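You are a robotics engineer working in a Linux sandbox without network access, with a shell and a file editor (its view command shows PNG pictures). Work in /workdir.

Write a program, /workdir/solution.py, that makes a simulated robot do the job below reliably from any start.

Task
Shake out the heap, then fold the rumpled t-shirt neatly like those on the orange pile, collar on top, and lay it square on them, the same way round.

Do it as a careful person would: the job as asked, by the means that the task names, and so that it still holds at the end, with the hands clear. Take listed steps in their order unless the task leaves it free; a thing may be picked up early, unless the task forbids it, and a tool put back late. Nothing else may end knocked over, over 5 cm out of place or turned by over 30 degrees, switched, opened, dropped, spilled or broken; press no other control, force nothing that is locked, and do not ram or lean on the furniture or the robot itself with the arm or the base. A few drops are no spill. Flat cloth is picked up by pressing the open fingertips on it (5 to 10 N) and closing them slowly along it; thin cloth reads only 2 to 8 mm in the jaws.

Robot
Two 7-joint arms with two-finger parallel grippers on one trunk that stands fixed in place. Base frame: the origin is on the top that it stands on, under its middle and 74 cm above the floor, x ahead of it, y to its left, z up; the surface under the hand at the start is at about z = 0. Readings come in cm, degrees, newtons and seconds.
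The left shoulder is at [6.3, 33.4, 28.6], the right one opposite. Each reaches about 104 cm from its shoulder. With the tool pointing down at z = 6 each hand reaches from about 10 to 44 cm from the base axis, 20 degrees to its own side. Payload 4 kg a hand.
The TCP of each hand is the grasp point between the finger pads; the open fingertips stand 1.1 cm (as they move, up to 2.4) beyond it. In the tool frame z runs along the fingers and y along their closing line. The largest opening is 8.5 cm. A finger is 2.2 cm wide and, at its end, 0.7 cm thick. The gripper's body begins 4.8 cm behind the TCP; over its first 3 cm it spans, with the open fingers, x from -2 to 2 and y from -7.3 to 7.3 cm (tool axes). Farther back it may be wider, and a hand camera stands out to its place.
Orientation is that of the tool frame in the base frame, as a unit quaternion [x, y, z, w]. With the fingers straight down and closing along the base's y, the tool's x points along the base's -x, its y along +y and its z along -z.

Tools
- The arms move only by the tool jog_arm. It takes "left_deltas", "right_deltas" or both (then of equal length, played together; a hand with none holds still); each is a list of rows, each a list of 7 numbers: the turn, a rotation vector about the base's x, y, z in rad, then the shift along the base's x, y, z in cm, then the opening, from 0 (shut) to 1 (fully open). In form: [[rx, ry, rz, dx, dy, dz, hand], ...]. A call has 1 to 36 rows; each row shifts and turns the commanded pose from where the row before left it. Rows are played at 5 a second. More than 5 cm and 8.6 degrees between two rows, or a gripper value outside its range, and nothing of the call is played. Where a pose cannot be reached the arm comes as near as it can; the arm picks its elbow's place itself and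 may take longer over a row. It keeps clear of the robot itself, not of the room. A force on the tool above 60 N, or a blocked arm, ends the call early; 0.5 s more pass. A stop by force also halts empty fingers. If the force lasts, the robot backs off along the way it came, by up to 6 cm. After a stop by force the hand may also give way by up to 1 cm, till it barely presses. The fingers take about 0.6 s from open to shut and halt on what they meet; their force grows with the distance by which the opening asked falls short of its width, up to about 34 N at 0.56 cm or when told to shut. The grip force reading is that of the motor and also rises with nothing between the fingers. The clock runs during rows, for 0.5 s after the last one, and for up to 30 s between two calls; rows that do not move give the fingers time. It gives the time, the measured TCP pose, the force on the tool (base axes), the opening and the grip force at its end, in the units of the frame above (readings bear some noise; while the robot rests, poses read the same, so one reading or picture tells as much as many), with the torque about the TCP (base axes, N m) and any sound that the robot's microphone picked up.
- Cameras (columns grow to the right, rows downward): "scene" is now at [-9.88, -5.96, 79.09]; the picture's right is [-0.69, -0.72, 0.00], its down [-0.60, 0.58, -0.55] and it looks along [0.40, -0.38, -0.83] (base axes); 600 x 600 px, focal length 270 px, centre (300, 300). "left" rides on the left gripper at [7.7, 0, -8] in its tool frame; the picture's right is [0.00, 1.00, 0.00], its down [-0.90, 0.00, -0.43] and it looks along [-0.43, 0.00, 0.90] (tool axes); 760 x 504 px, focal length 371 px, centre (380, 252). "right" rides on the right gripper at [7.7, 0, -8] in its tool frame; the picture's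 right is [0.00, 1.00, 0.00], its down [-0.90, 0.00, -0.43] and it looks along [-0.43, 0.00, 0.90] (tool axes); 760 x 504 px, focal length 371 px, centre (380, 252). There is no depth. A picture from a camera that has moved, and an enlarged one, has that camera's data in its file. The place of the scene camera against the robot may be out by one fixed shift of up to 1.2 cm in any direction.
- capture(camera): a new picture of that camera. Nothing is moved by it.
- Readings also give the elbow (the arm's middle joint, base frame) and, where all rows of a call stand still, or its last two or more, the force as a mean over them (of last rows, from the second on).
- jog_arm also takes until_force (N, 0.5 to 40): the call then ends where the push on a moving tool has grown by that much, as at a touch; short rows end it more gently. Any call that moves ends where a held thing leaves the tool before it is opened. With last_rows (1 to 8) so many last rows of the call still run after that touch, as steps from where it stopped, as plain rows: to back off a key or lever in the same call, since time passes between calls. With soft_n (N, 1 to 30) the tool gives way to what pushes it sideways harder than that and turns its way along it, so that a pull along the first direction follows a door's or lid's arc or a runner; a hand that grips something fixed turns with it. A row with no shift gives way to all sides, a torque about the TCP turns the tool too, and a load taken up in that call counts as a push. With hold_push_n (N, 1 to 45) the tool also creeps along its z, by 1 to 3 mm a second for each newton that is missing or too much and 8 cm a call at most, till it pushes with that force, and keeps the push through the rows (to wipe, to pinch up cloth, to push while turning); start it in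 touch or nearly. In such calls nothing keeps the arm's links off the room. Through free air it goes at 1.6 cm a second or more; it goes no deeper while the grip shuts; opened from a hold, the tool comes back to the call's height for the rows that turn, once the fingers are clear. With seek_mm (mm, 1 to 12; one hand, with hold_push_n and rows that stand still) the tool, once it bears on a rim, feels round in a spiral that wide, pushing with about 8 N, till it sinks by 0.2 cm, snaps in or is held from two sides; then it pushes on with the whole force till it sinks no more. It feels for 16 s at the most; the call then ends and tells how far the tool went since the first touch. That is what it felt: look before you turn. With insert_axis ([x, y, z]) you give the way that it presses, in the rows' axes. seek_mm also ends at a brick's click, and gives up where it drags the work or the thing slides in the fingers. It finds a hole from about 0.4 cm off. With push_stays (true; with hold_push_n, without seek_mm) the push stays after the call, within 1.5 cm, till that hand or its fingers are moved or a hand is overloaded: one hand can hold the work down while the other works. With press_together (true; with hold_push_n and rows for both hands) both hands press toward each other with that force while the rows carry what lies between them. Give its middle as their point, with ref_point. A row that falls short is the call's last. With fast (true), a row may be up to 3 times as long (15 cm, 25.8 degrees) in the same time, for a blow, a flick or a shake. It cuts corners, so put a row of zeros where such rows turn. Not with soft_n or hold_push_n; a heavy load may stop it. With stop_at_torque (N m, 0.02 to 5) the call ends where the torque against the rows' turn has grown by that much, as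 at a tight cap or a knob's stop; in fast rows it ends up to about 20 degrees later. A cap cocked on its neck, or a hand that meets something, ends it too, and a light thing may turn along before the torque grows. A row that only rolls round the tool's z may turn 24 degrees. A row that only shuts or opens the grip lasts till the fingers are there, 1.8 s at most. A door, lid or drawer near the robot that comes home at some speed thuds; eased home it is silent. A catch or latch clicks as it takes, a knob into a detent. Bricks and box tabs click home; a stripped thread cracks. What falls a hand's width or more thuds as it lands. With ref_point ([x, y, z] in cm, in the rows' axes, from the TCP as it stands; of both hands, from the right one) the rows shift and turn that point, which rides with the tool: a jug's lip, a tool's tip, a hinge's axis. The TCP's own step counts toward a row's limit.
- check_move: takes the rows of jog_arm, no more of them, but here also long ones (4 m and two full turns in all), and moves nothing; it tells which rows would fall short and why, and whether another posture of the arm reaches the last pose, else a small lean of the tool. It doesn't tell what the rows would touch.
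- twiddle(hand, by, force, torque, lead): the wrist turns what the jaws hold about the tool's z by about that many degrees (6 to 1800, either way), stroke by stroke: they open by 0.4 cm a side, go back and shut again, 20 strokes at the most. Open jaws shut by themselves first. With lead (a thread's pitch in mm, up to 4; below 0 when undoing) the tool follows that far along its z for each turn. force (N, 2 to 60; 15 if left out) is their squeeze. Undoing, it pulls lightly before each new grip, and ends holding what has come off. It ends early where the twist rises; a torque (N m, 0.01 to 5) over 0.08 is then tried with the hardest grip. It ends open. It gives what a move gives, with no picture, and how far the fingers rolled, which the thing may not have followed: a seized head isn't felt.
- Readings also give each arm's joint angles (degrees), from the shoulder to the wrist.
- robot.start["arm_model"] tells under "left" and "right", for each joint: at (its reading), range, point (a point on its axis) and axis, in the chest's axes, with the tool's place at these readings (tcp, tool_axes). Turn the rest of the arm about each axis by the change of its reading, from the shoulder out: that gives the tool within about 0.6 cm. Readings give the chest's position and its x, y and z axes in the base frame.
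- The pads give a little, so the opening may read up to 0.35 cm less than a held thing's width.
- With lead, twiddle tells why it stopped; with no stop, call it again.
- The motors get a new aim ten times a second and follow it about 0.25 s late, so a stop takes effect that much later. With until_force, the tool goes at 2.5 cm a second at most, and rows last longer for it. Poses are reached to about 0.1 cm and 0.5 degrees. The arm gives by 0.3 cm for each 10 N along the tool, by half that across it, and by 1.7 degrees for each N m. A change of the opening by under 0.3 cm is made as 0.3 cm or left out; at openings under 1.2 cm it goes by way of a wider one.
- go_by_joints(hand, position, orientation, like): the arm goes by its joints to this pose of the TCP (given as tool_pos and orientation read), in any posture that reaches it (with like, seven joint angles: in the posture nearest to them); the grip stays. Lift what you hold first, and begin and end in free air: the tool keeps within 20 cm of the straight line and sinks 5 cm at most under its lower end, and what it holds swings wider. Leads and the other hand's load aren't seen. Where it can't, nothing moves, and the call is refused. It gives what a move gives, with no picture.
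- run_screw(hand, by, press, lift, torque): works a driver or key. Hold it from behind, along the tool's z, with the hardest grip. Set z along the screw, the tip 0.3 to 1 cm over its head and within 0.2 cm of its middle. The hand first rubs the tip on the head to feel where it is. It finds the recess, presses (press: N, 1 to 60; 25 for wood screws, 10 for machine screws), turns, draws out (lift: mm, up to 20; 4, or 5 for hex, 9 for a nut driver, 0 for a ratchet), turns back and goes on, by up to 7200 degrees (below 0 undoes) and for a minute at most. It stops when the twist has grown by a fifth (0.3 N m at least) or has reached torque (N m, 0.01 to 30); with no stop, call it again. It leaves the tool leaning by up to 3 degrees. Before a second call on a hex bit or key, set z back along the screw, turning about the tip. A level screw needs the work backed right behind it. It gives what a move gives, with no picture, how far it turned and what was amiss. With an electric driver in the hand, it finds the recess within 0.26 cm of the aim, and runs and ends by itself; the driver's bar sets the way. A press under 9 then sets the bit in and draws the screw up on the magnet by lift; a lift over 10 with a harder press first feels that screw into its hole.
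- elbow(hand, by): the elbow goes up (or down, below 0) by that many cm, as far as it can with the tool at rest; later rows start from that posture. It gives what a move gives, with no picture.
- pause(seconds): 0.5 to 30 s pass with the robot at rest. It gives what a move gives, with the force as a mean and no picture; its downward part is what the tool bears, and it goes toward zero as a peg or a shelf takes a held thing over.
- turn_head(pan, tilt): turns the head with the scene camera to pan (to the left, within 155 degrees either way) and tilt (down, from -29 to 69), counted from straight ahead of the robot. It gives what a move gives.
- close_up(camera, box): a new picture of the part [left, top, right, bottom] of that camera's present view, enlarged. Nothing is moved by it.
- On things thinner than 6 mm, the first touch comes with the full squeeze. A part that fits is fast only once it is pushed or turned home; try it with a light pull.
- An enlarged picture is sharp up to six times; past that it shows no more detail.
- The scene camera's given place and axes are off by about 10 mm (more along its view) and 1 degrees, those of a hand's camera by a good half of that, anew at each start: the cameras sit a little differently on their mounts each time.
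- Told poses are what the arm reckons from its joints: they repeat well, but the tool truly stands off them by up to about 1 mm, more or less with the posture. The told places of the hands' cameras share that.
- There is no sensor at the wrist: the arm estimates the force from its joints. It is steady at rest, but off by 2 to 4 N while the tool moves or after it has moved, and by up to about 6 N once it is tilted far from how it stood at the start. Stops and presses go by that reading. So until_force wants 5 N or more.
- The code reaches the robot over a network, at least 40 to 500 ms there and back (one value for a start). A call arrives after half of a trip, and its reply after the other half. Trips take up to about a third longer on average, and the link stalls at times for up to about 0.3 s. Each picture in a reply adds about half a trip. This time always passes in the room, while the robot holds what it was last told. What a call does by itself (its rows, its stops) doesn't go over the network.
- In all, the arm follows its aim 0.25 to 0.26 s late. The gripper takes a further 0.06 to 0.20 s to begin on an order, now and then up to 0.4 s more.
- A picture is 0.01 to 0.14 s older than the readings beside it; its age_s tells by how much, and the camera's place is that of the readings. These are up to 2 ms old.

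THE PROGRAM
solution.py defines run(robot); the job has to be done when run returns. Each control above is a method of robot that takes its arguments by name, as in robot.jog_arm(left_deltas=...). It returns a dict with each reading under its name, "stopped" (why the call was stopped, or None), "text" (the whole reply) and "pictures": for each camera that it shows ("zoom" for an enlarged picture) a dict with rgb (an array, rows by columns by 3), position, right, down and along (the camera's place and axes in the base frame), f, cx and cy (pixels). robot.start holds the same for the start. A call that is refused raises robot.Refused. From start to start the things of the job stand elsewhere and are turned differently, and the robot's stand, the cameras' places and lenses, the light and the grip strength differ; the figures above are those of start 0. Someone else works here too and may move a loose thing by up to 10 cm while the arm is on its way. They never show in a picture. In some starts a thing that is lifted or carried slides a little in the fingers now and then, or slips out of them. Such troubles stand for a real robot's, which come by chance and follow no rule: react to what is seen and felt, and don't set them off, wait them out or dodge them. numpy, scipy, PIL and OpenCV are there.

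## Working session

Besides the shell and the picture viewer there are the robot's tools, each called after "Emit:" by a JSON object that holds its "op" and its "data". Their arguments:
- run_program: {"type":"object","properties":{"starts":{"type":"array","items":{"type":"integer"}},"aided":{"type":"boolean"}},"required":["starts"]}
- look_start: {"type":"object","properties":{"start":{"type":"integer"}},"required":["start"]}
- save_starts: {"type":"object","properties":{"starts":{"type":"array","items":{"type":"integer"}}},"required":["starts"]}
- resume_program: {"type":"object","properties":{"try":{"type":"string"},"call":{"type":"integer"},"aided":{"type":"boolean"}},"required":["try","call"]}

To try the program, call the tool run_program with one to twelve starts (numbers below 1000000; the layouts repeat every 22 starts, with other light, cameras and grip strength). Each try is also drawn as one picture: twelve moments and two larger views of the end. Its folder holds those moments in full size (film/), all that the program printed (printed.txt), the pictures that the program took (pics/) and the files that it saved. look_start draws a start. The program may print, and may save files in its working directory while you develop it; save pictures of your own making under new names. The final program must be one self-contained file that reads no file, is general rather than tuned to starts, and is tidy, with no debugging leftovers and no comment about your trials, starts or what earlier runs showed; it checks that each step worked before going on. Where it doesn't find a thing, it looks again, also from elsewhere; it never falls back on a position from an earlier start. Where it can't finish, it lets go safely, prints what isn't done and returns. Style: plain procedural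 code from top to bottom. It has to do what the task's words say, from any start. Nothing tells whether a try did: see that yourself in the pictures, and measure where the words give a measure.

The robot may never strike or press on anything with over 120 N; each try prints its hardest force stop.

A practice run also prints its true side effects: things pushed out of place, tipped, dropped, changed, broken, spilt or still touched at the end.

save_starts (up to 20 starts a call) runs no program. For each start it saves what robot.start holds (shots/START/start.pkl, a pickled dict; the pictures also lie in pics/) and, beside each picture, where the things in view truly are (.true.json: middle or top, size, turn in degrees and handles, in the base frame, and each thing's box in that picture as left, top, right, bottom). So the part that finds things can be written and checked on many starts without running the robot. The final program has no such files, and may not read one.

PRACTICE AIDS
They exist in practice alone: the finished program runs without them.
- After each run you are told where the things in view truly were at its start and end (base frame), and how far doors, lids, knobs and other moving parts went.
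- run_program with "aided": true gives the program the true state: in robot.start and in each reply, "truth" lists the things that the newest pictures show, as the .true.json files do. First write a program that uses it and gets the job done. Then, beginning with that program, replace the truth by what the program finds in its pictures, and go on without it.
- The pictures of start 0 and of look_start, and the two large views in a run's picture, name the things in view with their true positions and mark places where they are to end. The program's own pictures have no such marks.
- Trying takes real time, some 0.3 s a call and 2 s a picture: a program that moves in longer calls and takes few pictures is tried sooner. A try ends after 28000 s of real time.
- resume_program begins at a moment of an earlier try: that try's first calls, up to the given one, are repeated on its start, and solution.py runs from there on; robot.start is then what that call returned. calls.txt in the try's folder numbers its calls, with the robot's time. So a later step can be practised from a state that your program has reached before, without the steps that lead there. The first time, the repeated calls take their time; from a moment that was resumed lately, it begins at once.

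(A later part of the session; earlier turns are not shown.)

View /workdir/view/m.png

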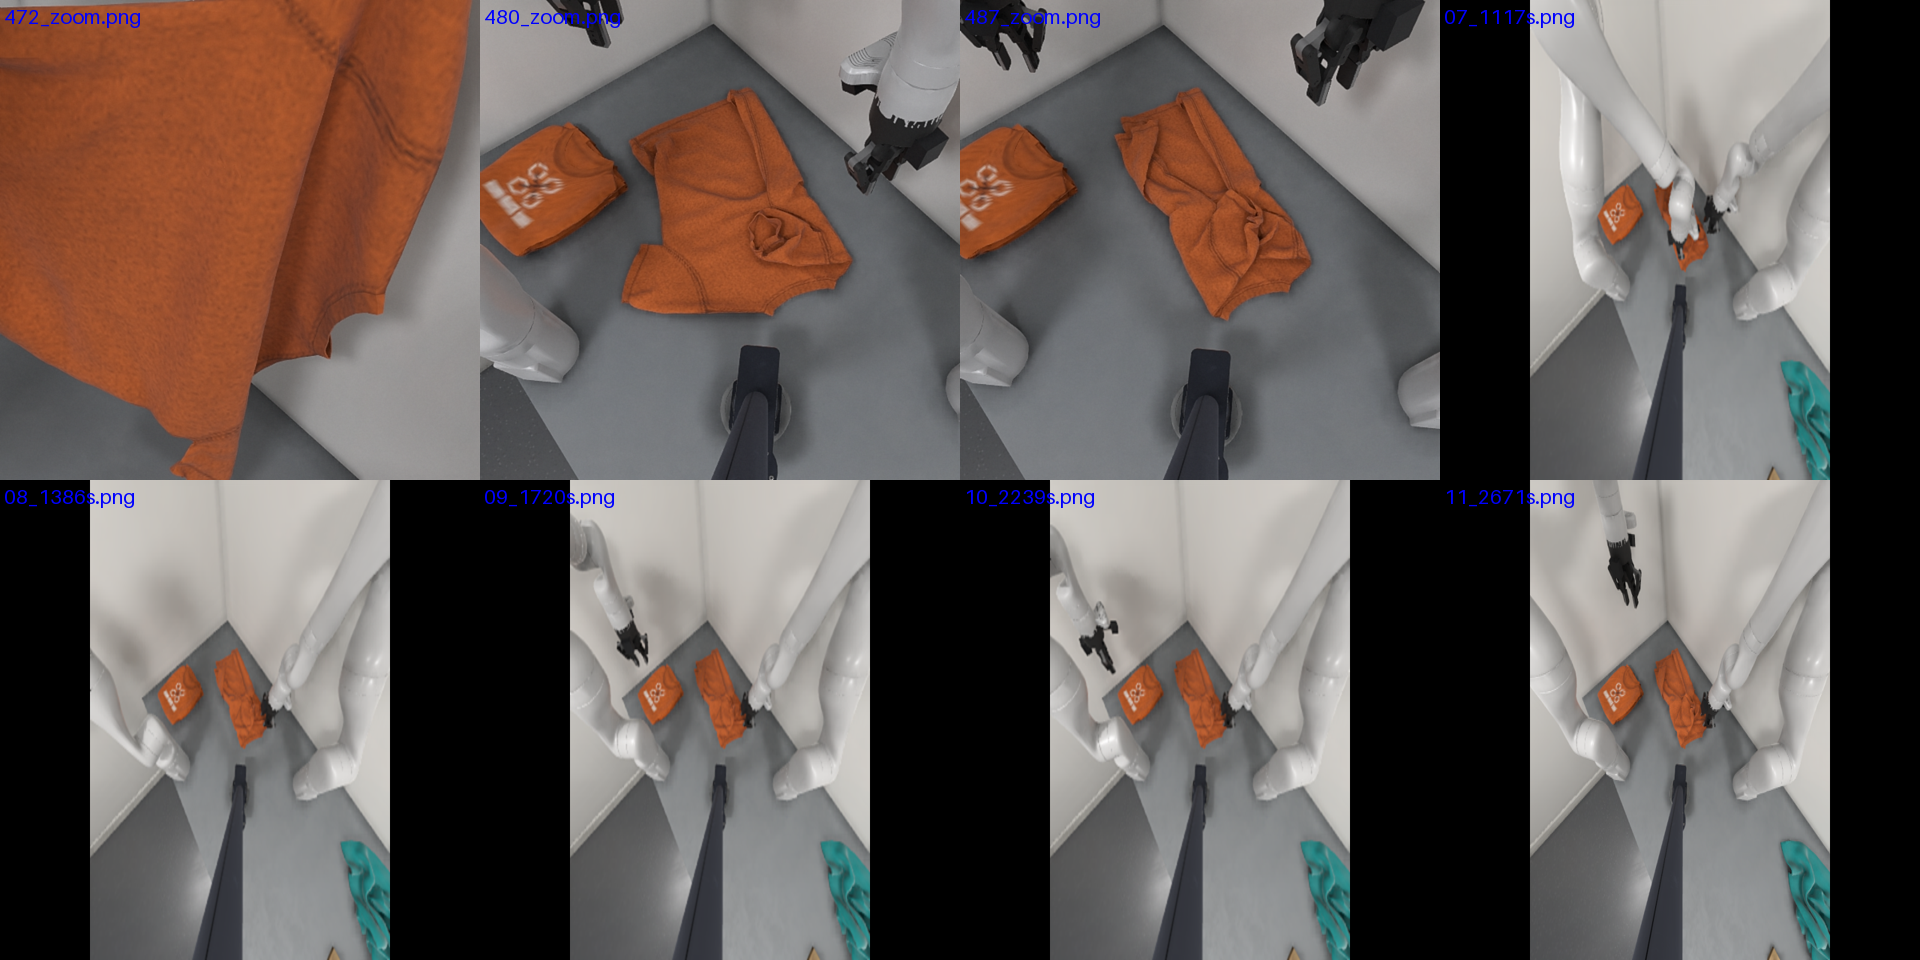

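```bash
cd /workdir; ls src dev; cmp solution.py /tmp/tested_v1.py && echo same; cat src/40_*.py
```

```text
dev:
__pycache__
devtools.py
dry.sh
e1.py
e10.py
e11.py
e2.py
e3.py
e4.py
e5.py
e6.py
e7.py
e8.py
e9.py
ed.py
fakebot.py
head.txt
kin.py
layouts.py
lib0.py
lib1.py
m.py
mk.sh
mont.py
offline.py
old2_75_shirt.py
old2_80_opening.py
old2_85_folding.py
old_80_opening.py
old_85_folding.py
raw.py
strip.py
sum.py
t_14.py
t_agree.py
t_b.py
t_base.py
t_cal.py
t_chk.py
t_close.py
t_corner.py
t_drift.py
t_dry.py
t_e.py
t_el.py
t_end.py
t_fit.py
t_fp.py
t_fr.py
t_guess.py
t_height.py
t_hem.py
t_ik.py
t_keep.py
t_lay.py
t_map.py
t_pile.py
t_pk.py
t_pl.py
t_place.py
t_plan.py
t_pm.py
t_post.py
t_push.py
t_reach.py
t_room.py
t_s.py
t_seq.py
t_sheet.py
t_st.py
t_st2.py
t_stack.py
t_stretch.py
t_stuck.py
t_sv.py
t_swing.py
t_tab.py
t_tail.py
t_terms.py
t_tpl.py
t_tw.py
t_two.py
t_wall.py
t_z.py
t_zb.py
t_zz.py
util.py
v15
v16
v17
v20

src:
10_basics.py
20_camera.py
30_arms.py
40_moves.py
50_looking.py
60_table.py
70_grips.py
75_shirt.py
80_opening.py
85_folding.py
99_run.py
same
# ---------------------------------------------------------------- moving

def measured_pose(hand, near_yaw):
    pose = poses_of(known.reading[hand + "_tool_pos"], Rotation.from_quat(known.reading[hand + "_orientation"]),
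                    min(known.reading[hand + "_width"], FULL_OPENING))[0]
    pose[3] = near_yaw + wrap(pose[3] - near_yaw)
    return pose


def joints_now(hand):
    return np.array(known.reading[hand + "_joint angles"])


def fingertips(hand):
    pose = known.pose[hand]
    return 2 * pose[:3] - hand_point(pose)[0]


def rows_through(paths, step=4.8, turn=8.0):
    """The hands' paths, cut into equal numbers of poses a row apart."""
    counts = 1
    for path in paths.values():
        turns = tool_turn(np.vstack([path[:1], between(path, 8)]))
        turned = 8 * np.degrees((turns[1:] * turns[:-1].inv()).magnitude()).reshape(-1, 8).max(1)
        counts = np.maximum(counts, np.maximum(length(np.diff(path[:, :3], axis=0)) / step, turned / turn))
    counts = np.ceil(counts - 1e-6).astype(int)
    return {h: np.vstack([path[:1]] + [between(path[i:i + 2], n) for i, n in enumerate(counts)])
            for h, path in paths.items()}


def from_here(paths):
    return {h: np.vstack([known.pose[h], path]) for h, path in paths.items()}


def foreseen(hand, starts, poses):
    """The joint angles at each of the poses (first axis) for each start, as the elbow drifts on the way."""
    joints = [np.atleast_2d(starts)]
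    for pose in between(poses, 2):
        joints.append(stepped(hand, joints[-1], pose))
    return np.array(joints[::2])


def off_limits(hand, poses):
    """The poses, drawn back where a joint would come to its limit: for those the arm would swing its elbow about."""
    joints = foreseen(hand, joints_now(hand), poses)[:, 0]
    places, turns = chain(hand, joints)[2:]
    reached = poses_of(places, Rotation.from_matrix(turns), poses[:, 6])
    reached[:, 3] = poses[:, 3] + wrap(reached[:, 3] - poses[:, 3])
    at_limit = np.r_[False, joint_room(hand, joints[1:]).min(1) < 0.1]
    if at_limit.any(): log('! limit',hand,length(reached[:,:3]-poses[:,:3])[at_limit].max().round(1))
    return np.where(at_limit[:, None], reached, poses)


def off_walls(hand, poses):
    """The poses after the first, drawn back a little where the hand would graze a wall."""
    balls = arm_shape(hand, poses)[0][:, :len(HAND_BALLS)]
    lacking = np.clip(0.8 - (wall_distances(balls) - HAND_BALLS[:, 3]).min(2), 0, 2.5).T
    lacking[0] = 0
    if lacking.max()>0.3: log('! wall',hand,lacking.max().round(1))
    return changed(poses, at(-lacking @ unit(known.room[0] + np.array([0, 90])), 0))


def foreseen_room(hand, starts, rows):
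    """The room that the arm will have at each row, for each of its starting postures, and its joint angles."""
    other, joints = OTHER[hand], foreseen(hand, starts, rows[hand])
    beside = present_shape(other)
    if other in rows:
        beside = arm_shape(other, rows[other], foreseen(other, joints_now(other), rows[other])[:, 0])[0]
    return np.array([clearance(hand, rows[hand], beside, joints[:, k]) for k in range(joints.shape[1])]), joints


def swing_room(hand, posture):
    """The room that the arm has while its joints go straight to the posture."""
    joints = between([joints_now(hand), posture], 12)
    places, turns = chain(hand, joints)[2:]
    poses = poses_of(places, Rotation.from_matrix(turns), known.pose[hand][6])
    strayed = length(places - known.pose[hand][:3]).max()
    return min(clearance(hand, poses, present_shape(OTHER[hand]), joints).min(), places[:, 2].min() - 5,
               (20 if known.pose[hand][6] else 6) - strayed)


@remembered
def other_postures(hand, *all_joints):
    """The postures into which the arm can swing from these joint angles, with its tool staying about where it is."""
    return [posture for posture in postures(hand, known.pose[hand]) if swing_room(hand, posture) > 1]


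def plan_postures(paths):
    """(cost, postures) from which the arms keep clearest along the paths, and end with elbows up and wrists plain."""
    count = len(next(iter(paths.values())))
    rows = rows_through(from_here({**paths, **{h: [known.pose[h]] * count for h in HANDS if h not in paths}}))
    total, chosen = 0, {}
    for hand in rows:
        starts = np.vstack([joints_now(hand), *other_postures(hand, *(tuple(joints_now(h)) for h in HANDS))])
        room, joints = foreseen_room(hand, starts, rows)
        cost = strain(room[:, 1:]).max(1) + 0.05 * np.maximum(abs(joints[[0, -1], :, 2]) - 45, 0).sum(0)
        cost += 25 * ((joints[-1, :, 5] < 0) & (abs(joints[-1, :, 4]) > 90))
        cost[1:] += 2.5 + 0.01 * abs(starts[1:, 2])
        total += cost.min()
        if cost.argmin():
            chosen[hand] = starts[cost.argmin()]
    return total, chosen


def ready_elbows(paths):
    """In free air: give each arm its best posture for the paths. True if they keep clear then."""
    for hand, posture in plan_postures(paths)[1].items():
        pose = known.pose[hand]
        log('   reset',hand,joints_now(hand),'->',posture)
        try:
            known.reading = known.robot.go_by_joints(hand=hand, position=pose[:3].tolist(), like=posture.tolist(),
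                                                     orientation=tool_turn(pose).as_quat()[0].tolist())
        except known.robot.Refused as e:
            log('   refused',e)
            continue
        pose[:6] = measured_pose(hand, pose[3])[:6]
    return keeps_clear(paths)


def keeps_clear(paths):
    rows = rows_through(from_here(paths))
    return not any(len(tight_rows(foreseen_room(h, joints_now(h), rows)[0][0])) for h in paths)


def tight_rows(room):
    return np.flatnonzero(room < min(-0.3, room[0] - 0.4))


def safe_rows(rows):
    """How many rows can be played before an arm comes too near the room. Elbows are raised where that helps."""
    count = len(next(iter(rows.values()))) - 1
    for hand in rows:
        for last_try in (False, True):
            room, joints = foreseen_room(hand, joints_now(hand), rows)
            tight = tight_rows(room[0])
            if not len(tight) or abs(joints[tight[0], 0, 2]) < 30:
                break
            if tight[0] > 4:
                count = min(count, tight[0] - 3)
            if tight[0] > 4 or last_try or abs(joints[0, 0, 2]) < 25:
                break
            log('   raise',hand,tight)
            known.reading = known.robot.elbow(hand=hand, by=15)
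        count = min([count, *(tight_rows(room_clearance(arm_shape(hand, rows[hand], joints[:, 0])[0])) - 1)])
    if count < 1:
        raise Failed("an arm would come too near something")
    return int(count)


def play(paths, step=4.8, checked=False, **options):
    """Play the hands' lists of poses together, in rows of at most step cm. True if they were carried out.

    Unless the paths have been checked for room already, that is done here.
    """
    turn = 24.0 if options.get("fast") else 8.0
    rows = rows_through(from_here(paths), step, turn)
    rows = rows_through({h: off_limits(h, off_walls(h, poses)) for h, poses in rows.items()}, step + 0.1, turn + 0.3)
    while len(next(iter(rows.values()))) > 1:
        ahead, deltas = {h: poses[:37] for h, poses in rows.items()}, {}
        count = len(next(iter(ahead.values()))) - 1 if checked else safe_rows(ahead)
        for hand, poses in rows.items():
            turns = tool_turn(poses[:count + 1])
            deltas[hand + "_deltas"] = np.c_[(turns[1:] * turns[:-1].inv()).as_rotvec(),
                                             np.diff(poses[:count + 1, :3], axis=0),
                                             np.clip(poses[1:count + 1, 6] / FULL_OPENING, 0, 1)].tolist()
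            rows[hand], known.pose[hand] = poses[count:], poses[count].copy()
        try:
            known.reading = known.robot.jog_arm(**deltas, **options)
        except known.robot.Refused as why:
            known.pose.update({h: poses[0].copy() for h, poses in ahead.items()})
            raise Failed(f"a move was refused ({why})")
        for hand in paths:
            known.pose[hand][:6] = measured_pose(hand, known.pose[hand][3])[:6]
        if known.reading["stopped"] or "out of reach" in known.reading["text"]:
            return False
    return True


def duration(paths):
    """About how many rows the paths (poses along the last axis but one) take."""
    legs = np.diff(paths, axis=-2)
    return np.maximum(length(legs[..., :3]) / 4.8, length(legs[..., 3:6]) / 8).sum(-1)


def detours(hand, goal, count):
    """The straight way to the goal and random ways round, each through two poses in between."""
    rng, start, shoulder = np.random.default_rng(count), known.pose[hand], known.shoulder[hand][:2]
    ways = np.tile(start + np.array([[0], [1 / 3], [2 / 3], [1]]) * (goal - start), (count, 1, 1))
    size = np.linspace(0, 1, count)[:, None, None]
    part = np.sort(rng.random((count, 2, 1)), 1)
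    ways[1:, 1:3, 3:6] = (start + part * (goal - start))[1:, :, 3:6]
    ends = np.array([start[:2], goal[:2]]) - shoulder
    ways[1::2, 1:3, :2] = shoulder + np.linspace(*length(ends), 4)[1:3, None] * unit(np.linspace(*angle(ends), 4)[1:3])
    ways[:, 1:3, :3] += size * (rng.normal(0, 11, (count, 1, 3)) + rng.normal(0, 5, (count, 2, 3)))
    ways[:, 1:3, 4:6] += size * rng.normal(0, 14, (count, 1, 2))
    ways[:, 1:3, 2] = np.maximum(ways[:, 1:3, 2], min(start[2], goal[2]))
    return ways


def clear_ways(goals):
    """Clear ways for the hands to go to their goals together, the quickest first."""
    first, last = (path_clearance({h: [end[h]] * 2 for h in goals}) for end in (known.pose, goals))
    for count, room_wanted in ((1, 1.5), (40, 1.5), (250, 1.5), (8, -99)):
        needed = np.interp(np.arange(21), [0, 7, 13, 20],
                           np.minimum([first - 0.3, 9, 9, max(last - 0.3, -1)], room_wanted))
        ways = {h: detours(h, goals[h], count) for h in goals}
        dense = {h: between(ways[h], 7).reshape(-1, 7) for h in goals}
        room = np.min([clearance(h, dense[h], other_shape(h, dense)).reshape(count, -1) for h in goals], 0)
        for k in np.argsort(np.max([duration(w) for w in ways.values()], 0)):
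            if (room[k] > needed).all() and (k or count < 10):
                yield {h: ways[h][k, 1 if k else 3:] for h in goals}


def cheapest(plans, good_enough):
    """The plan that costs least (its first item), trying no more once one is good enough."""
    best = (np.inf,)
    for plan in plans:
        best = min(best, plan, key=lambda option: option[0])
        if best[0] < good_enough:
            break
    return best


def went(goals):
    """Bring hands to their goal poses through free air: together if they can, else one after the other. True if so."""
    least = sum(strain(clearance(h, goals[h], other_shape(h, goals)))[0] for h in goals)
    plan = cheapest(((plan_postures(way)[0] + 0.3 * k, way) for k, way in enumerate(islice(clear_ways(goals), 12))),
                    least + 12)
    if plan[0] < np.inf and ready_elbows(plan[1]):
        if not play(plan[1]):
            raise Missed("a hand was held up on its way")
        return True
    for hand in HANDS if len(goals) == 2 else ():
        if path_clearance({hand: [goals[hand]] * 2}) > 0 and went({hand: goals[hand]}):
            return went({OTHER[hand]: goals[OTHER[hand]]})
    return False


def travel(*options):
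    """Bring hands to the first of the sets of goals to which there is a clear way."""
    if any(went(goals) for goals in options):
        return
    log('! straighten')
    for hand in HANDS:
        higher = {hand: [changed(known.pose[hand], 14 * UP)]}
        if known.pose[hand][6] and known.pose[hand][2] < 25 and path_clearance(from_here(higher)) > 0:
            play(higher)
        if abs(joints_now(hand)[2]) > 25:
            known.reading = known.robot.elbow(hand=hand, by=15)
    if any(went(goals) for goals in options):
        return
    log('! to rest')
    for hand in HANDS:
        for pose in resting_poses(hand, [known.pose[OTHER[hand]]], (), [WRIST_STRAIGHT]) if known.pose[hand][6] else ():
            if went({hand: pose}):
                break
    if not any(went(goals) for goals in options):
        raise Missed("no clear way for the hands")


def best_poses(poses, cost, count=4):
    """The few poses that cost least and differ from each other."""
    best, cost = [], cost.copy()
    for _ in range(count):
        best.append(poses[cost.argmin()])
        cost[duration(np.stack([0 * poses + best[-1], poses], 1)) < 4] = np.inf
    return best


def begin(robot):
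    """Note the robot's shoulders and where its hands are."""
    known.robot, known.reading = robot, robot.start
    known.chest = np.array(robot.start["chest position"])
    known.model = model = {h: {k: np.array(v) for k, v in robot.start["arm_model"][h].items()} for h in HANDS}
    known.shoulder = {h: known.chest + [*model[h]["point"][0][:2], model[h]["point"][1][2]] for h in HANDS}
    known.pose, known.pile, known.misses = {}, None, 0
    for hand in HANDS:
        model[hand]["range"] = model[hand]["range"] + [JOINT_MARGIN, -JOINT_MARGIN]
        heading = angle(robot.start[hand + "_tool_pos"] - known.shoulder[hand])
        known.pose[hand] = measured_pose(hand, heading + joints_now(hand)[6] * model[hand]["axis"][6][2])
    known.mount = {camera: np.zeros(6) for camera in ("scene",) + HANDS}
```

```bash
cd /workdir; cat src/99_run.py; cat dev/dry.sh; cat dev/mk.sh; cat dev/ed.py; cat dev/e11.py
```

```text
# ---------------------------------------------------------------- the job

TIME_LIMIT = 13200  # seconds of real time, after which the folding is not begun anew
HEAD_START = 2500  # so much earlier, the shirt is no longer taken back off the pile


def retried(step, *arguments):
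    """Do a step, and again with a new look if the hands lost the cloth or found no way."""
    for _ in range(2):
        try:
            return step(*arguments)
        except Untidy:
            raise
        except Failed as why:
            print(f"Trying again: {why}.")
            log('FAILED',why,[f.name for f in _tb.extract_tb(_sys.exc_info()[2])][1:])
            let_go()
    return step(*arguments)


def free_sides(view):
    """The grips for the sides by which the shirt can be hung, going by its outline and by how it was laid down."""
    sides = fitted_sides(view)
    if not sides and known.fold:
        frame, grips, _ = open_side(view, *known.fold)
        if abs(length(grips[1] - grips[0]) - SIDE_SPAN) < 5:
            outward = unit(frame[2] + 90 + 90 * known.fold[1])
            sides = side_grips(view, *placed(grips, frame) + INSET * outward, outward)
    if not sides and len(known.held) == 2:
        sides = likely_side(view, known.held)
        log('! guess',len(sides))
    return sides


def hang_by_side():
    """Shake the shirt out until one side lies free, and hang it by that. Gives the hem's hand and the hands' span."""
    for _ in range(10):
        if time.monotonic() + HEAD_START * (known.held is None) > known.deadline:
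            raise OutOfTime
        if known.held is None:
            loosen()
        view = find_shirt()
        hem_hand = area(view.shirt) > 700 and take_side(free_sides(view))
        if not hem_hand:
            shake_out(take_far_corner(view, OTHER[spread_places()[0][-1]]))
            continue
        span = stretch(48)
        if span < 32:
            raise Failed("the hands do not hold one side of the shirt")
        if span < 45:
            return hem_hand, span
        spread(hem_hand)
    raise Failed("the shirt did not come open")


def fold_and_stack():
    """Do the job once, from wherever the shirt lies."""
    for _ in range(4):
        if fold_first_side(*retried(hang_by_side)):
            break
    frame = retried(fold_second_side, *known.fold)
    frame = retried(fold_in_half, frame)
    retried(lay_on_pile, frame)
    retried(check_stack)


def run(robot):
    begin(robot)
    known.deadline = time.monotonic() + TIME_LIMIT
    known.held = known.fold = known.home = None
    troubles = Failed, robot.Refused, ValueError, cv2.error  # the last two: a picture with nothing in it to measure
    try:
        pics = survey()
        map_reach()
        find_pile_and_heap(pics)
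        spread_places()
    except troubles as why:
        print(f"Not done, and nothing was touched: {why}.")
        return
    stacked = False
    for _ in range(25):
        try:
            let_go()
            fold_and_stack()
            stacked = True
            break
        except troubles as why:
            print(f"Starting over: {why}.")
            log('FAILED',why,[f.name for f in _tb.extract_tb(_sys.exc_info()[2])][1:])
        except OutOfTime:
            print("It is too late to start over.")
            break
    try:
        let_go()
        if known.home is not None:
            retried(pile_home)
            if stacked:
                retried(check_stack)
    except troubles as why:
        print(f"Not done: {why}.")
        return
    print("The shirt lies folded on the pile." if stacked else "Not done: the shirt is not neatly on the pile.")
#!/bin/bash
# dry.sh "A LIST" "B LIST": two dry runs side by side
cd /workdir; export OMP_NUM_THREADS=1; cp solution.py /tmp/sol_dry.py
(timeout ${TO:-570} python3 dev/t_dry.py $1 > /tmp/a.txt 2>&1) & timeout ${TO:-570} python3 dev/t_dry.py $2 > /tmp/b.txt 2>&1; wait
cat /tmp/a.txt /tmp/b.txt | grep -v -e ^cpu -e EXC.Sys | sed "s/The shirt lies.*//; s/'//g; s/Trying again.*//; s/Starting over.*//; s/  */ /g" | tr '\n' ' ' | sed 's/\([0-9]*\.[0-3]: \)/\n\1/g' | cut -c1-420
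#!/bin/bash
# practice build: sources + logging + an experiment
cd /workdir; cat src/*.py dev/devtools.py $1 > solution.py; python3 -m py_compile solution.py && echo built; date
def sub(f,a,b):
    f='/workdir/src/'+[x for x in __import__('os').listdir('/workdir/src') if x.startswith(f)][0] if f[0].isdigit() else f
    s=open(f).read(); assert s.count(a)==1,(f,s.count(a),a); open(f,'w').write(s.replace(a,b))
import sys as _sys
WALL=1e9
class WallOut(BaseException): pass
_run=run
def run(robot): _run(Logged(robot))
```

```bash
cd /workdir; cat src/30_arms.py; grep -n "def let_go" -A32 src/*.py; grep -n "def resting_poses" -A32 src/*.py
```

```text
# ---------------------------------------------------------------- the arms' geometry
# A pose is [x, y, z, yaw, lean x, lean y, opening]: yaw is the heading of the hand's camera side, the lean is
# how far (degrees) and which way the fingers point off straight down, and the opening is in cm.

UPPER_ARM, FOREARM, HAND = 42.1, 31.4, 31.0
FULL_OPENING, PINCH_OPENING = 8.5, 3.5
JOINT_MARGIN = 2.0  # degrees kept from each joint's limits
# Balls (x, y, z, radius) in the tool's frame that cover the hand; the first four open with the fingers.
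HAND_BALLS = np.array([[0, 0.3, 1.0, 1.2], [0, -0.3, 1.0, 1.2], [0, 1.5, -2.5, 1.7], [0, -1.5, -2.5, 1.7],
                       [0, 5.2, -7, 2.0], [0, -5.2, -7, 2.0], [0, 0, -9, 4.0], [8.3, 0, -9.2, 3.0],
                       [5, 2.7, -15.5, 2.6], [5, -2.7, -15.5, 2.6], [0, 0, -15, 4.5], [0, 0, -23, 5.2],
                       [0, 0, -HAND, 7.0]])
RADII = np.r_[HAND_BALLS[:, 3], 6.0, 6.0, 7.5, 6.5, 6.5, 6.5]
ELBOW_DRIFT = np.r_[np.zeros(len(HAND_BALLS)), 1.0, 2.0, 3.0, 1.0]  # more room for an elbow that is not known
LEANS = np.vstack([[0, 0]] + [tilt * unit(np.arange(0, 360, 360 / n)) for tilt, n in
                              ((10, 8), (20, 12), (30, 16), (42, 16), (55, 16), (70, 20), (85, 20))])


def changed(pose, shift=(0, 0, 0), opening=None):
    """The pose, shifted and with another opening."""
    pose = np.array(pose, float)
    pose[..., :3] += shift
    if opening is not None:
        pose[..., 6] = opening
    return pose


def tool_turn(poses):
    poses = np.atleast_2d(poses)
    zero = np.zeros(len(poses))
    return (Rotation.from_rotvec(np.radians(np.c_[poses[:, 5], -poses[:, 4], zero]))
            * Rotation.from_rotvec(np.radians(np.c_[zero, zero, poses[:, 3]])) * Rotation.from_quat([1, 0, 0, 0]))


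def poses_of(places, turns, opening):
    """Poses for the TCP's places and the tool's turns."""
    fingers = turns.apply(UP).reshape(-1, 3)
    lean = normed(fingers[:, :2]) * np.degrees(np.arccos(np.clip(-fingers[:, 2:], -1, 1)))
    upright = Rotation.from_rotvec(np.radians(np.c_[-lean[:, 1], lean[:, 0], 0 * lean[:, 0]])) * turns
    return np.c_[np.reshape(places, (-1, 3)), angle(upright.apply([1, 0, 0])), lean, np.full(len(lean), opening)]


def chain(hand, joints):
    """For rows of joint angles: a point on each joint's axis, the axes, and the tool's place and turn."""
    model, joints = known.model[hand], np.atleast_2d(joints)
    turn, shift, points, axes = np.eye(3)[None], known.chest[None], [], []
    for point, axis, change in zip(model["point"], model["axis"], np.radians(joints - model["at"]).T):
        step = Rotation.from_rotvec(change[:, None] * normed(axis)).as_matrix()
        place = turn @ point + shift
        turn = turn @ step
        shift = place - turn @ point
        points.append(turn @ point + shift)
        axes.append(turn @ axis)
    return np.stack(points, 1), np.stack(axes, 1), turn @ model["tcp"] + shift, turn @ model["tool_axes"].T


def joint_room(hand, joints):
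    low, high = known.model[hand]["range"].T
    return np.minimum(joints - low, high - joints)


def stepped(hand, joints, pose, free=1.0):
    """The joint angles after the smallest move of the free joints toward the pose, which is how the arm moves."""
    points, axes, tcp, turn = chain(hand, joints)
    slopes = np.concatenate([np.cross(axes, tcp[:, None] - points), 30 * axes], 2).transpose(0, 2, 1)
    error = np.c_[pose[:3] - tcp, 30 * (tool_turn(pose) * Rotation.from_matrix(turn).inv()).as_rotvec()]
    cutoff = np.full(len(joints), 0.001)
    for _ in range(3):
        step = np.degrees(np.linalg.pinv(slopes * free, cutoff) @ error[..., None])[..., 0]
        after = joints + step / np.maximum(abs(step).max(1, keepdims=True) / 25, 1)
        if joint_room(hand, after).min() > -1e-6:
            break
        free = free * (joint_room(hand, after) > 0)[:, None]
        cutoff[joint_room(hand, after).min(1) < -1e-6] = 0.015
    return np.clip(after, *known.model[hand]["range"].T)


def postures(hand, pose):
    """Joint angles that reach the pose with the elbow straight up, and swung a little to either side."""
    heading = angle(arm_shape(hand, pose)[0][0, len(HAND_BALLS) - 1] - known.shoulder[hand])
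    ways = np.sign(known.model[hand]["axis"][:, 2])
    joints = np.array([[heading * ways[0], 25, twist, 85, 0, 75, (pose[3] - heading) * ways[6]]
                       for twist in (0, -20, 20, -40, 40)])
    for _ in range(14):
        joints = stepped(hand, joints, pose, np.arange(7) != 2)
    return joints[length(chain(hand, joints)[2] - pose[:3]) < 0.5]


def arm_shape(hand, poses, joints=None):
    """The balls that cover the arm at each pose, and the room (about cm) that its joints have left.

    Without joint angles, the elbow is taken to point straight up.
    """
    poses = np.atleast_2d(poses)
    axes, shoulder = tool_turn(poses).as_matrix(), known.shoulder[hand]
    local = np.tile(HAND_BALLS[:, :3], (len(poses), 1, 1))
    local[:, :4, 1] += np.sign(HAND_BALLS[:4, 1]) * poses[:, 6:] / 2
    balls = poses[:, None, :3] + local @ axes.transpose(0, 2, 1)
    wrist = balls[:, -1]
    if joints is None:
        span, out = length(wrist - shoulder), normed(wrist - shoulder)
        cos = np.clip((UPPER_ARM ** 2 + span ** 2 - FOREARM ** 2) / (2 * UPPER_ARM * span), -1, 1)[:, None]
        elbow = shoulder + UPPER_ARM * (cos * out + np.sqrt(1 - cos ** 2) * normed(UP - out[:, 2:] * out))
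        forearm, heading = normed(wrist - elbow), angle(out)
        bend = np.degrees(np.arccos(np.clip((forearm * axes[:, :, 2]).sum(1), -1, 1)))
        hinge, level = np.cross(forearm, axes[:, :, 2]), at(unit(heading + 90), 0)
        hinge = hinge * np.sign((hinge * level).sum(1, keepdims=True) + 0.1) + 0.2 * level
        roll = angle(np.c_[-(hinge * axes[:, :, 1]).sum(1), (hinge * axes[:, :, 0]).sum(1)])
        roll = poses[:, 3] - heading + wrap(roll - poses[:, 3] + heading)
        forward = ((elbow - shoulder)[:, :2] * unit(heading)).sum(1)
        room = np.minimum.reduce([72.5 - span, span - 25, (114 - bend) / 3, 0.7 + bend / 9, (166 - abs(roll)) / 5,
                                  length(wrist[:, :2] - shoulder[:2]) - 12, (135 - abs(heading)) / 5,
                                  (forward + 22) / 6])
    else:
        points, _, tcp, turn = chain(hand, joints)
        short = length(tcp - poses[:, :3]) + 10 * length((turn - axes).reshape(-1, 9))
        elbow, room = points[:, 3], np.atleast_2d(joint_room(hand, joints)).min(1) / 4 + 1.7
        room = room - 2 * np.maximum(short - 0.5, 0) * (room < 2.5)
    links = [wrist + (elbow - wrist) * k for k in (1 / 3, 2 / 3, 1)]
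    links += [elbow + (shoulder - elbow) * k for k in (1 / 3, 2 / 3, 1)]
    return np.concatenate([balls, np.stack(links, 1)], 1), room


def present_shape(hand):
    return arm_shape(hand, known.pose[hand], np.array(known.reading[hand + "_joint angles"]))[0]


def wall_distances(xy):
    """How far points are from the back wall and from the end wall."""
    xy = np.asarray(xy)[..., :2]
    return known.room[1] - xy @ unit(known.room[0]), known.room[2] - xy @ unit(known.room[0] + 90)


def gaps(balls, radii, others, other_radii):
    d = balls[..., :, None, :] - others[..., None, :, :]
    return (np.sqrt(np.einsum("...i,...i", d, d)) - radii[:, None] - other_radii).min((-1, -2))


def pile_distance(xy):
    beyond = abs(within(xy, known.pile)) - known.pile_size / 2
    return length(np.maximum(beyond, 0)) + np.minimum(beyond.max(-1), 0)


def room_clearance(balls, drift=0.0):
    """The least room (cm) between an arm's balls and the walls, the table and the pile."""
    moving, radii, n = balls[:, :-2], RADII[:-2], len(HAND_BALLS)
    rooms = [np.minimum(*wall_distances(moving)) - radii - drift, (moving[..., 2] - radii)[:, 4:] - 1]
    if known.pile is not None:
        rooms.append(np.maximum(pile_distance(moving[:, 2:n]), moving[:, 2:n, 2] - known.pile_top) - radii[2:n] + 1.5)
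    return np.hstack(rooms).min(1)


def clearance(hand, poses, other_balls=None, joints=None):
    """The least room (about cm) that each pose leaves: to joint limits, the room, the trunk and both arms."""
    balls, play_left = arm_shape(hand, poses, joints)
    moving, radii, n = balls[:, :-2], RADII[:-2], len(HAND_BALLS)
    trunk = np.hypot(np.maximum(abs(moving[..., 0] + 2) - 4, 0), moving[..., 1]) - 5 - radii
    # An elbow drifts most when it stands upright over its shoulder.
    upright = np.maximum(1 - length(balls[:, -4:-3, :2] - known.shoulder[hand][:2]) / 12, 0)
    rooms = [play_left, room_clearance(balls, ELBOW_DRIFT * (1 + 1.3 * upright) * (joints is None)), trunk.min(1),
             gaps(balls[:, :n], RADII[:n], balls[:, -2:], RADII[-2:])]
    for shoulder in known.shoulder.values():
        above = np.maximum(moving[:, :n, 2] - shoulder[2], 0)
        rooms.append((np.hypot(length(moving[:, :n, :2] - shoulder[:2]), above) - 5 - radii[:n]).min(1))
    if other_balls is not None:
        rooms.append(gaps(balls[:, 4:-1], RADII[4:-1], other_balls[..., 4:, :], RADII[4:]) - 1)
    return np.minimum.reduce(rooms)


def between(poses, count):
    """The path through the poses with so many steps to each leg."""
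    poses = np.asarray(poses, float)
    part = np.arange(1, count + 1)[:, None] / count
    steps = poses[..., :-1, None, :] + part * np.diff(poses, axis=-2)[..., None, :]
    return steps.reshape(*poses.shape[:-2], -1, poses.shape[-1])


def other_shape(hand, paths):
    """The balls of the other arm: along its path if it has one, else where it is."""
    return arm_shape(OTHER[hand], paths[OTHER[hand]])[0] if OTHER[hand] in paths else present_shape(OTHER[hand])


def path_clearance(paths):
    """The least room along the hands' paths (of equal length); a hand without one stays where it is."""
    dense = {h: between(paths[h], 4) for h in paths}
    return min(clearance(h, dense[h], other_shape(h, dense)).min() for h in paths)


def strain(room):
    return np.maximum(3.5 - room, 0) ** 2 + 40 * np.maximum(1 - room, 0)


def opened(poses, outward):
    """The poses with the fingers open, the inner one where the shut fingertips were."""
    poses = np.atleast_2d(poses)
    _, across, along = tool_turn(poses).as_matrix().transpose(2, 0, 1)
    sweep = across * np.sign(across[:, :2] @ unit(outward))[:, None] * PINCH_OPENING / 2
    return changed(poses, sweep + along * (finger_length(0) - finger_length(PINCH_OPENING)), PINCH_OPENING)


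def best_leans(hand, points, yaws, outward, others):
    """For the best of the yaws: (cost, poses) with the shut fingertips at the points, leaning only as needed.

    With an outward heading the path starts with a pinch, which needs both fingertips level.
    """
    best = (np.inf, None)
    for yaw, extra in sorted(yaws, key=lambda option: option[1]):
        if extra > best[0]:
            break
        first = known.pose[hand][None, 4:6] if outward is None else np.arange(-40, 41, 10)[:, None] * unit(yaw[0])
        total, before, came, stages = np.zeros(len(first)), first, [], []
        for i, point in enumerate(points):
            leans = np.vstack([first, LEANS[length(LEANS) < 45 + 1.5 * point[2]]]) if i else first
            poses = np.c_[np.tile([*point, yaw[i]], (len(leans), 1)), leans, np.zeros(len(leans))]
            poses[:, :3] = hand_point(poses)
            room = clearance(hand, poses if i or outward is None else opened(poses, outward),
                             None if others is None else others[i % len(others)])
            change = length(leans[:, None] - before[None])
            ways = total + 0.12 * change + 0.002 * change ** 2
            came.append(ways.argmin(1))
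            total, before = ways.min(1) + strain(room) + (0.02 if i else 0.08) * length(leans), leans
            stages.append(poses)
            if total.min() + extra > best[0]:
                break
        else:
            picks = [int(total.argmin())]
            for step in came[:0:-1]:
                picks.insert(0, step[picks[0]])
            best = total.min() + extra, np.array([stage[k] for stage, k in zip(stages, picks)])
    return best


def finger_length(opening):
    """How far the fingertips stand beyond the TCP."""
    return np.minimum(np.sqrt(5.71 ** 2 - (np.asarray(opening) / 2 - 0.49) ** 2) - 3.2, 2.45)


def hand_point(tip_poses):
    """Where the TCP is when the fingertips are at the pose's point; leaning tips stand on their lower edge."""
    tip_poses = np.atleast_2d(tip_poses)
    axes = tool_turn(tip_poses).as_matrix()
    return (tip_poses[:, :3] - finger_length(tip_poses[:, 6:]) * axes[:, :, 2]
            + 0.9 * abs(axes[:, 2, :1]) * UP)


def yaw_choices(hand, point, closing, slack):
    """(yaw, cost) for each way to have the fingers close within slack degrees of a heading; with None, any way."""
    heading = angle(point[:2] - known.shoulder[hand][:2])
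    yaws = []
    for off in np.arange(-90, 90, 30) if slack is None else np.arange(-slack, slack + 1, 15):
        for side in (90, -90):
            yaw = heading + wrap(closing + off + side - heading)
            if abs(yaw - heading) < 165:
                yaws.append((yaw, 0.005 * off ** 2 * (slack is not None) + 0.015 * abs(yaw - heading)))
    return yaws


def brushing_cost(left, right):
    """The cost of cloth, hanging between these points of the two hands, coming near the trunk or a shoulder."""
    left, right = left[..., None, :2], right[..., None, :2]
    posts = np.array([known.chest, *known.shoulder.values()])[:, :2] - left
    part = np.clip((posts * (right - left)).sum(-1) / (length(right - left) ** 2 + 1), 0, 1)
    return np.maximum(12 - length(posts - part[..., None] * (right - left)), 0).max((-1, -2)) ** 2


def plan_strokes(points, outward=None, slack=15, turn=0.0):
    """(cost, poses) for one or both hands' fingertips to run through their points together.

    The hands turn by about turn (in all, or up to each point). With outward, the heading from the cloth to its
    edge, the first points are pinches; without, the hands go on from where they are.
    """
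    paths, costs = {}, {}
    for hand in (list(points) * 2)[:2 * len(points) - 1]:
        other, part = OTHER[hand], np.linspace(0, 1, len(points[hand]))
        turns = turn * part if np.isscalar(turn) else np.asarray(turn)
        in_the_way = other in paths or (other not in points and not known.pose[other][6])
        if outward is None:
            yaws = [(known.pose[hand][3] + turns + off * part, 0.06 * abs(off))
                    for off in range(-slack, slack + 1, 30 if slack > 15 else 15)]
        else:
            yaws = [(yaw + turns, cost) for yaw, cost in yaw_choices(hand, points[hand][0], outward, slack)]
        costs[hand], paths[hand] = best_leans(hand, np.asarray(points[hand], float), yaws, outward,
                                              other_shape(hand, paths) if in_the_way else None)
    held = [between(path, 3) for path in paths.values()]
    brushing = brushing_cost(held[0], held[-1])
    if len(paths) == 1 and not in_the_way:
        room = clearance(hand, between(paths[hand], 4)).min()
    else:
        room = path_clearance(paths)
    return sum(costs.values()) + strain(room + 1) + brushing, paths


src/80_opening.py:210:def let_go():
src/80_opening.py-211-    """Let down what the hands hold, on the free table, and open them."""
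src/80_opening.py-212-    holding = [h for h in HANDS if holds(h) and fingertips(h)[2] > 9][:1]
src/80_opening.py-213-    try:
src/80_opening.py-214-        release([h for h in HANDS if not known.pose[h][6] and h not in holding])
src/80_opening.py-215-        for hand in holding:
src/80_opening.py-216-            lay_down(hand, max(fingertips(hand)[2], 36))
src/80_opening.py-217-    except Failed as why:
src/80_opening.py-218-        print(f"Letting go where the hands are: {why}.")
src/80_opening.py-219-    release([h for h in HANDS if not known.pose[h][6]])
src/80_opening.py-220-
src/60_table.py:135:def resting_poses(hand, beside, spots=(), stances=STANCES):
src/60_table.py-136-    """Poses well clear of the other arm at the poses beside, which hide few of the spots."""
src/60_table.py-137-    poses = np.array([[*at(known.shoulder[hand][:2] + out * unit(heading), z), heading + roll, *(tilt * unit(heading)),
src/60_table.py-138-                       PINCH_OPENING]
src/60_table.py-139-                      for out, z, tilt in stances for heading in range(-100, 101, 10) for roll in (-80, 0, 80)])
src/60_table.py-140-    room = np.min([clearance(hand, poses, other) for other in arm_shape(OTHER[hand], beside)[0]], 0)
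src/60_table.py-141-    cost = strain(room - 1) + 0.15 * duration(np.stack([0 * poses + known.pose[hand], poses], 1))
src/60_table.py-142-    cost += 0.1 * np.maximum(20 - SIGNS[hand] * poses[:, 1], 0)
src/60_table.py-143-    if len(spots):
src/60_table.py-144-        balls = arm_shape(hand, poses)[0] - known.scene["position"]
src/60_table.py-145-        along = balls @ normed(spots - known.scene["position"]).T
src/60_table.py-146-        cost += 120 * (length(balls)[..., None] ** 2 - along ** 2 < (RADII[:, None] + 1) ** 2).any(1).mean(1)
src/60_table.py-147-    return best_poses(poses, cost)
src/60_table.py-148-
src/60_table.py-149-
src/60_table.py-150-def make_way(hand, path):
src/60_table.py-151-    """Take the other hand, if it is free, out of the way of this hand's path."""
src/60_table.py-152-    other, path = OTHER[hand], np.vstack([path[0], between(path, 2)])
src/60_table.py-153-    beside = clearance(hand, path, present_shape(other))
src/60_table.py-154-    if known.pose[other][6] and (beside < np.minimum(clearance(hand, path), 6)).any():
src/60_table.py-155-        travel(*({other: pose} for pose in resting_poses(other, np.vstack([known.pose[hand], path]))))
src/60_table.py-156-
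src/60_table.py-157-
src/60_table.py-158-def look_down(target, size, z, hands=HANDS, distance=42):
src/60_table.py-159-    """A plan view round the target from whichever of the free hands can look down on it best."""
src/60_table.py-160-    target = at(target, z)
src/60_table.py-161-    hand = min(hands, key=lambda h: reach_cost(h, target[None] + 30 * UP)[0]
src/60_table.py-162-               + 0.05 * length(target - known.pose[h][:3]))
src/60_table.py-163-    other, asides = OTHER[hand], [{}]
src/60_table.py-164-    if other in hands and length(known.pose[other][:2] - target[:2]) < 0.5 * size + 10:
src/60_table.py-165-        above = [[*at(target, 30), angle(target - known.shoulder[hand]), 0, 0, FULL_OPENING]]
src/60_table.py-166-        asides = [{other: pose} for pose in resting_poses(other, above)[:3]] + asides
src/60_table.py-167-    travel(*({**aside, hand: pose} for aside in asides
```

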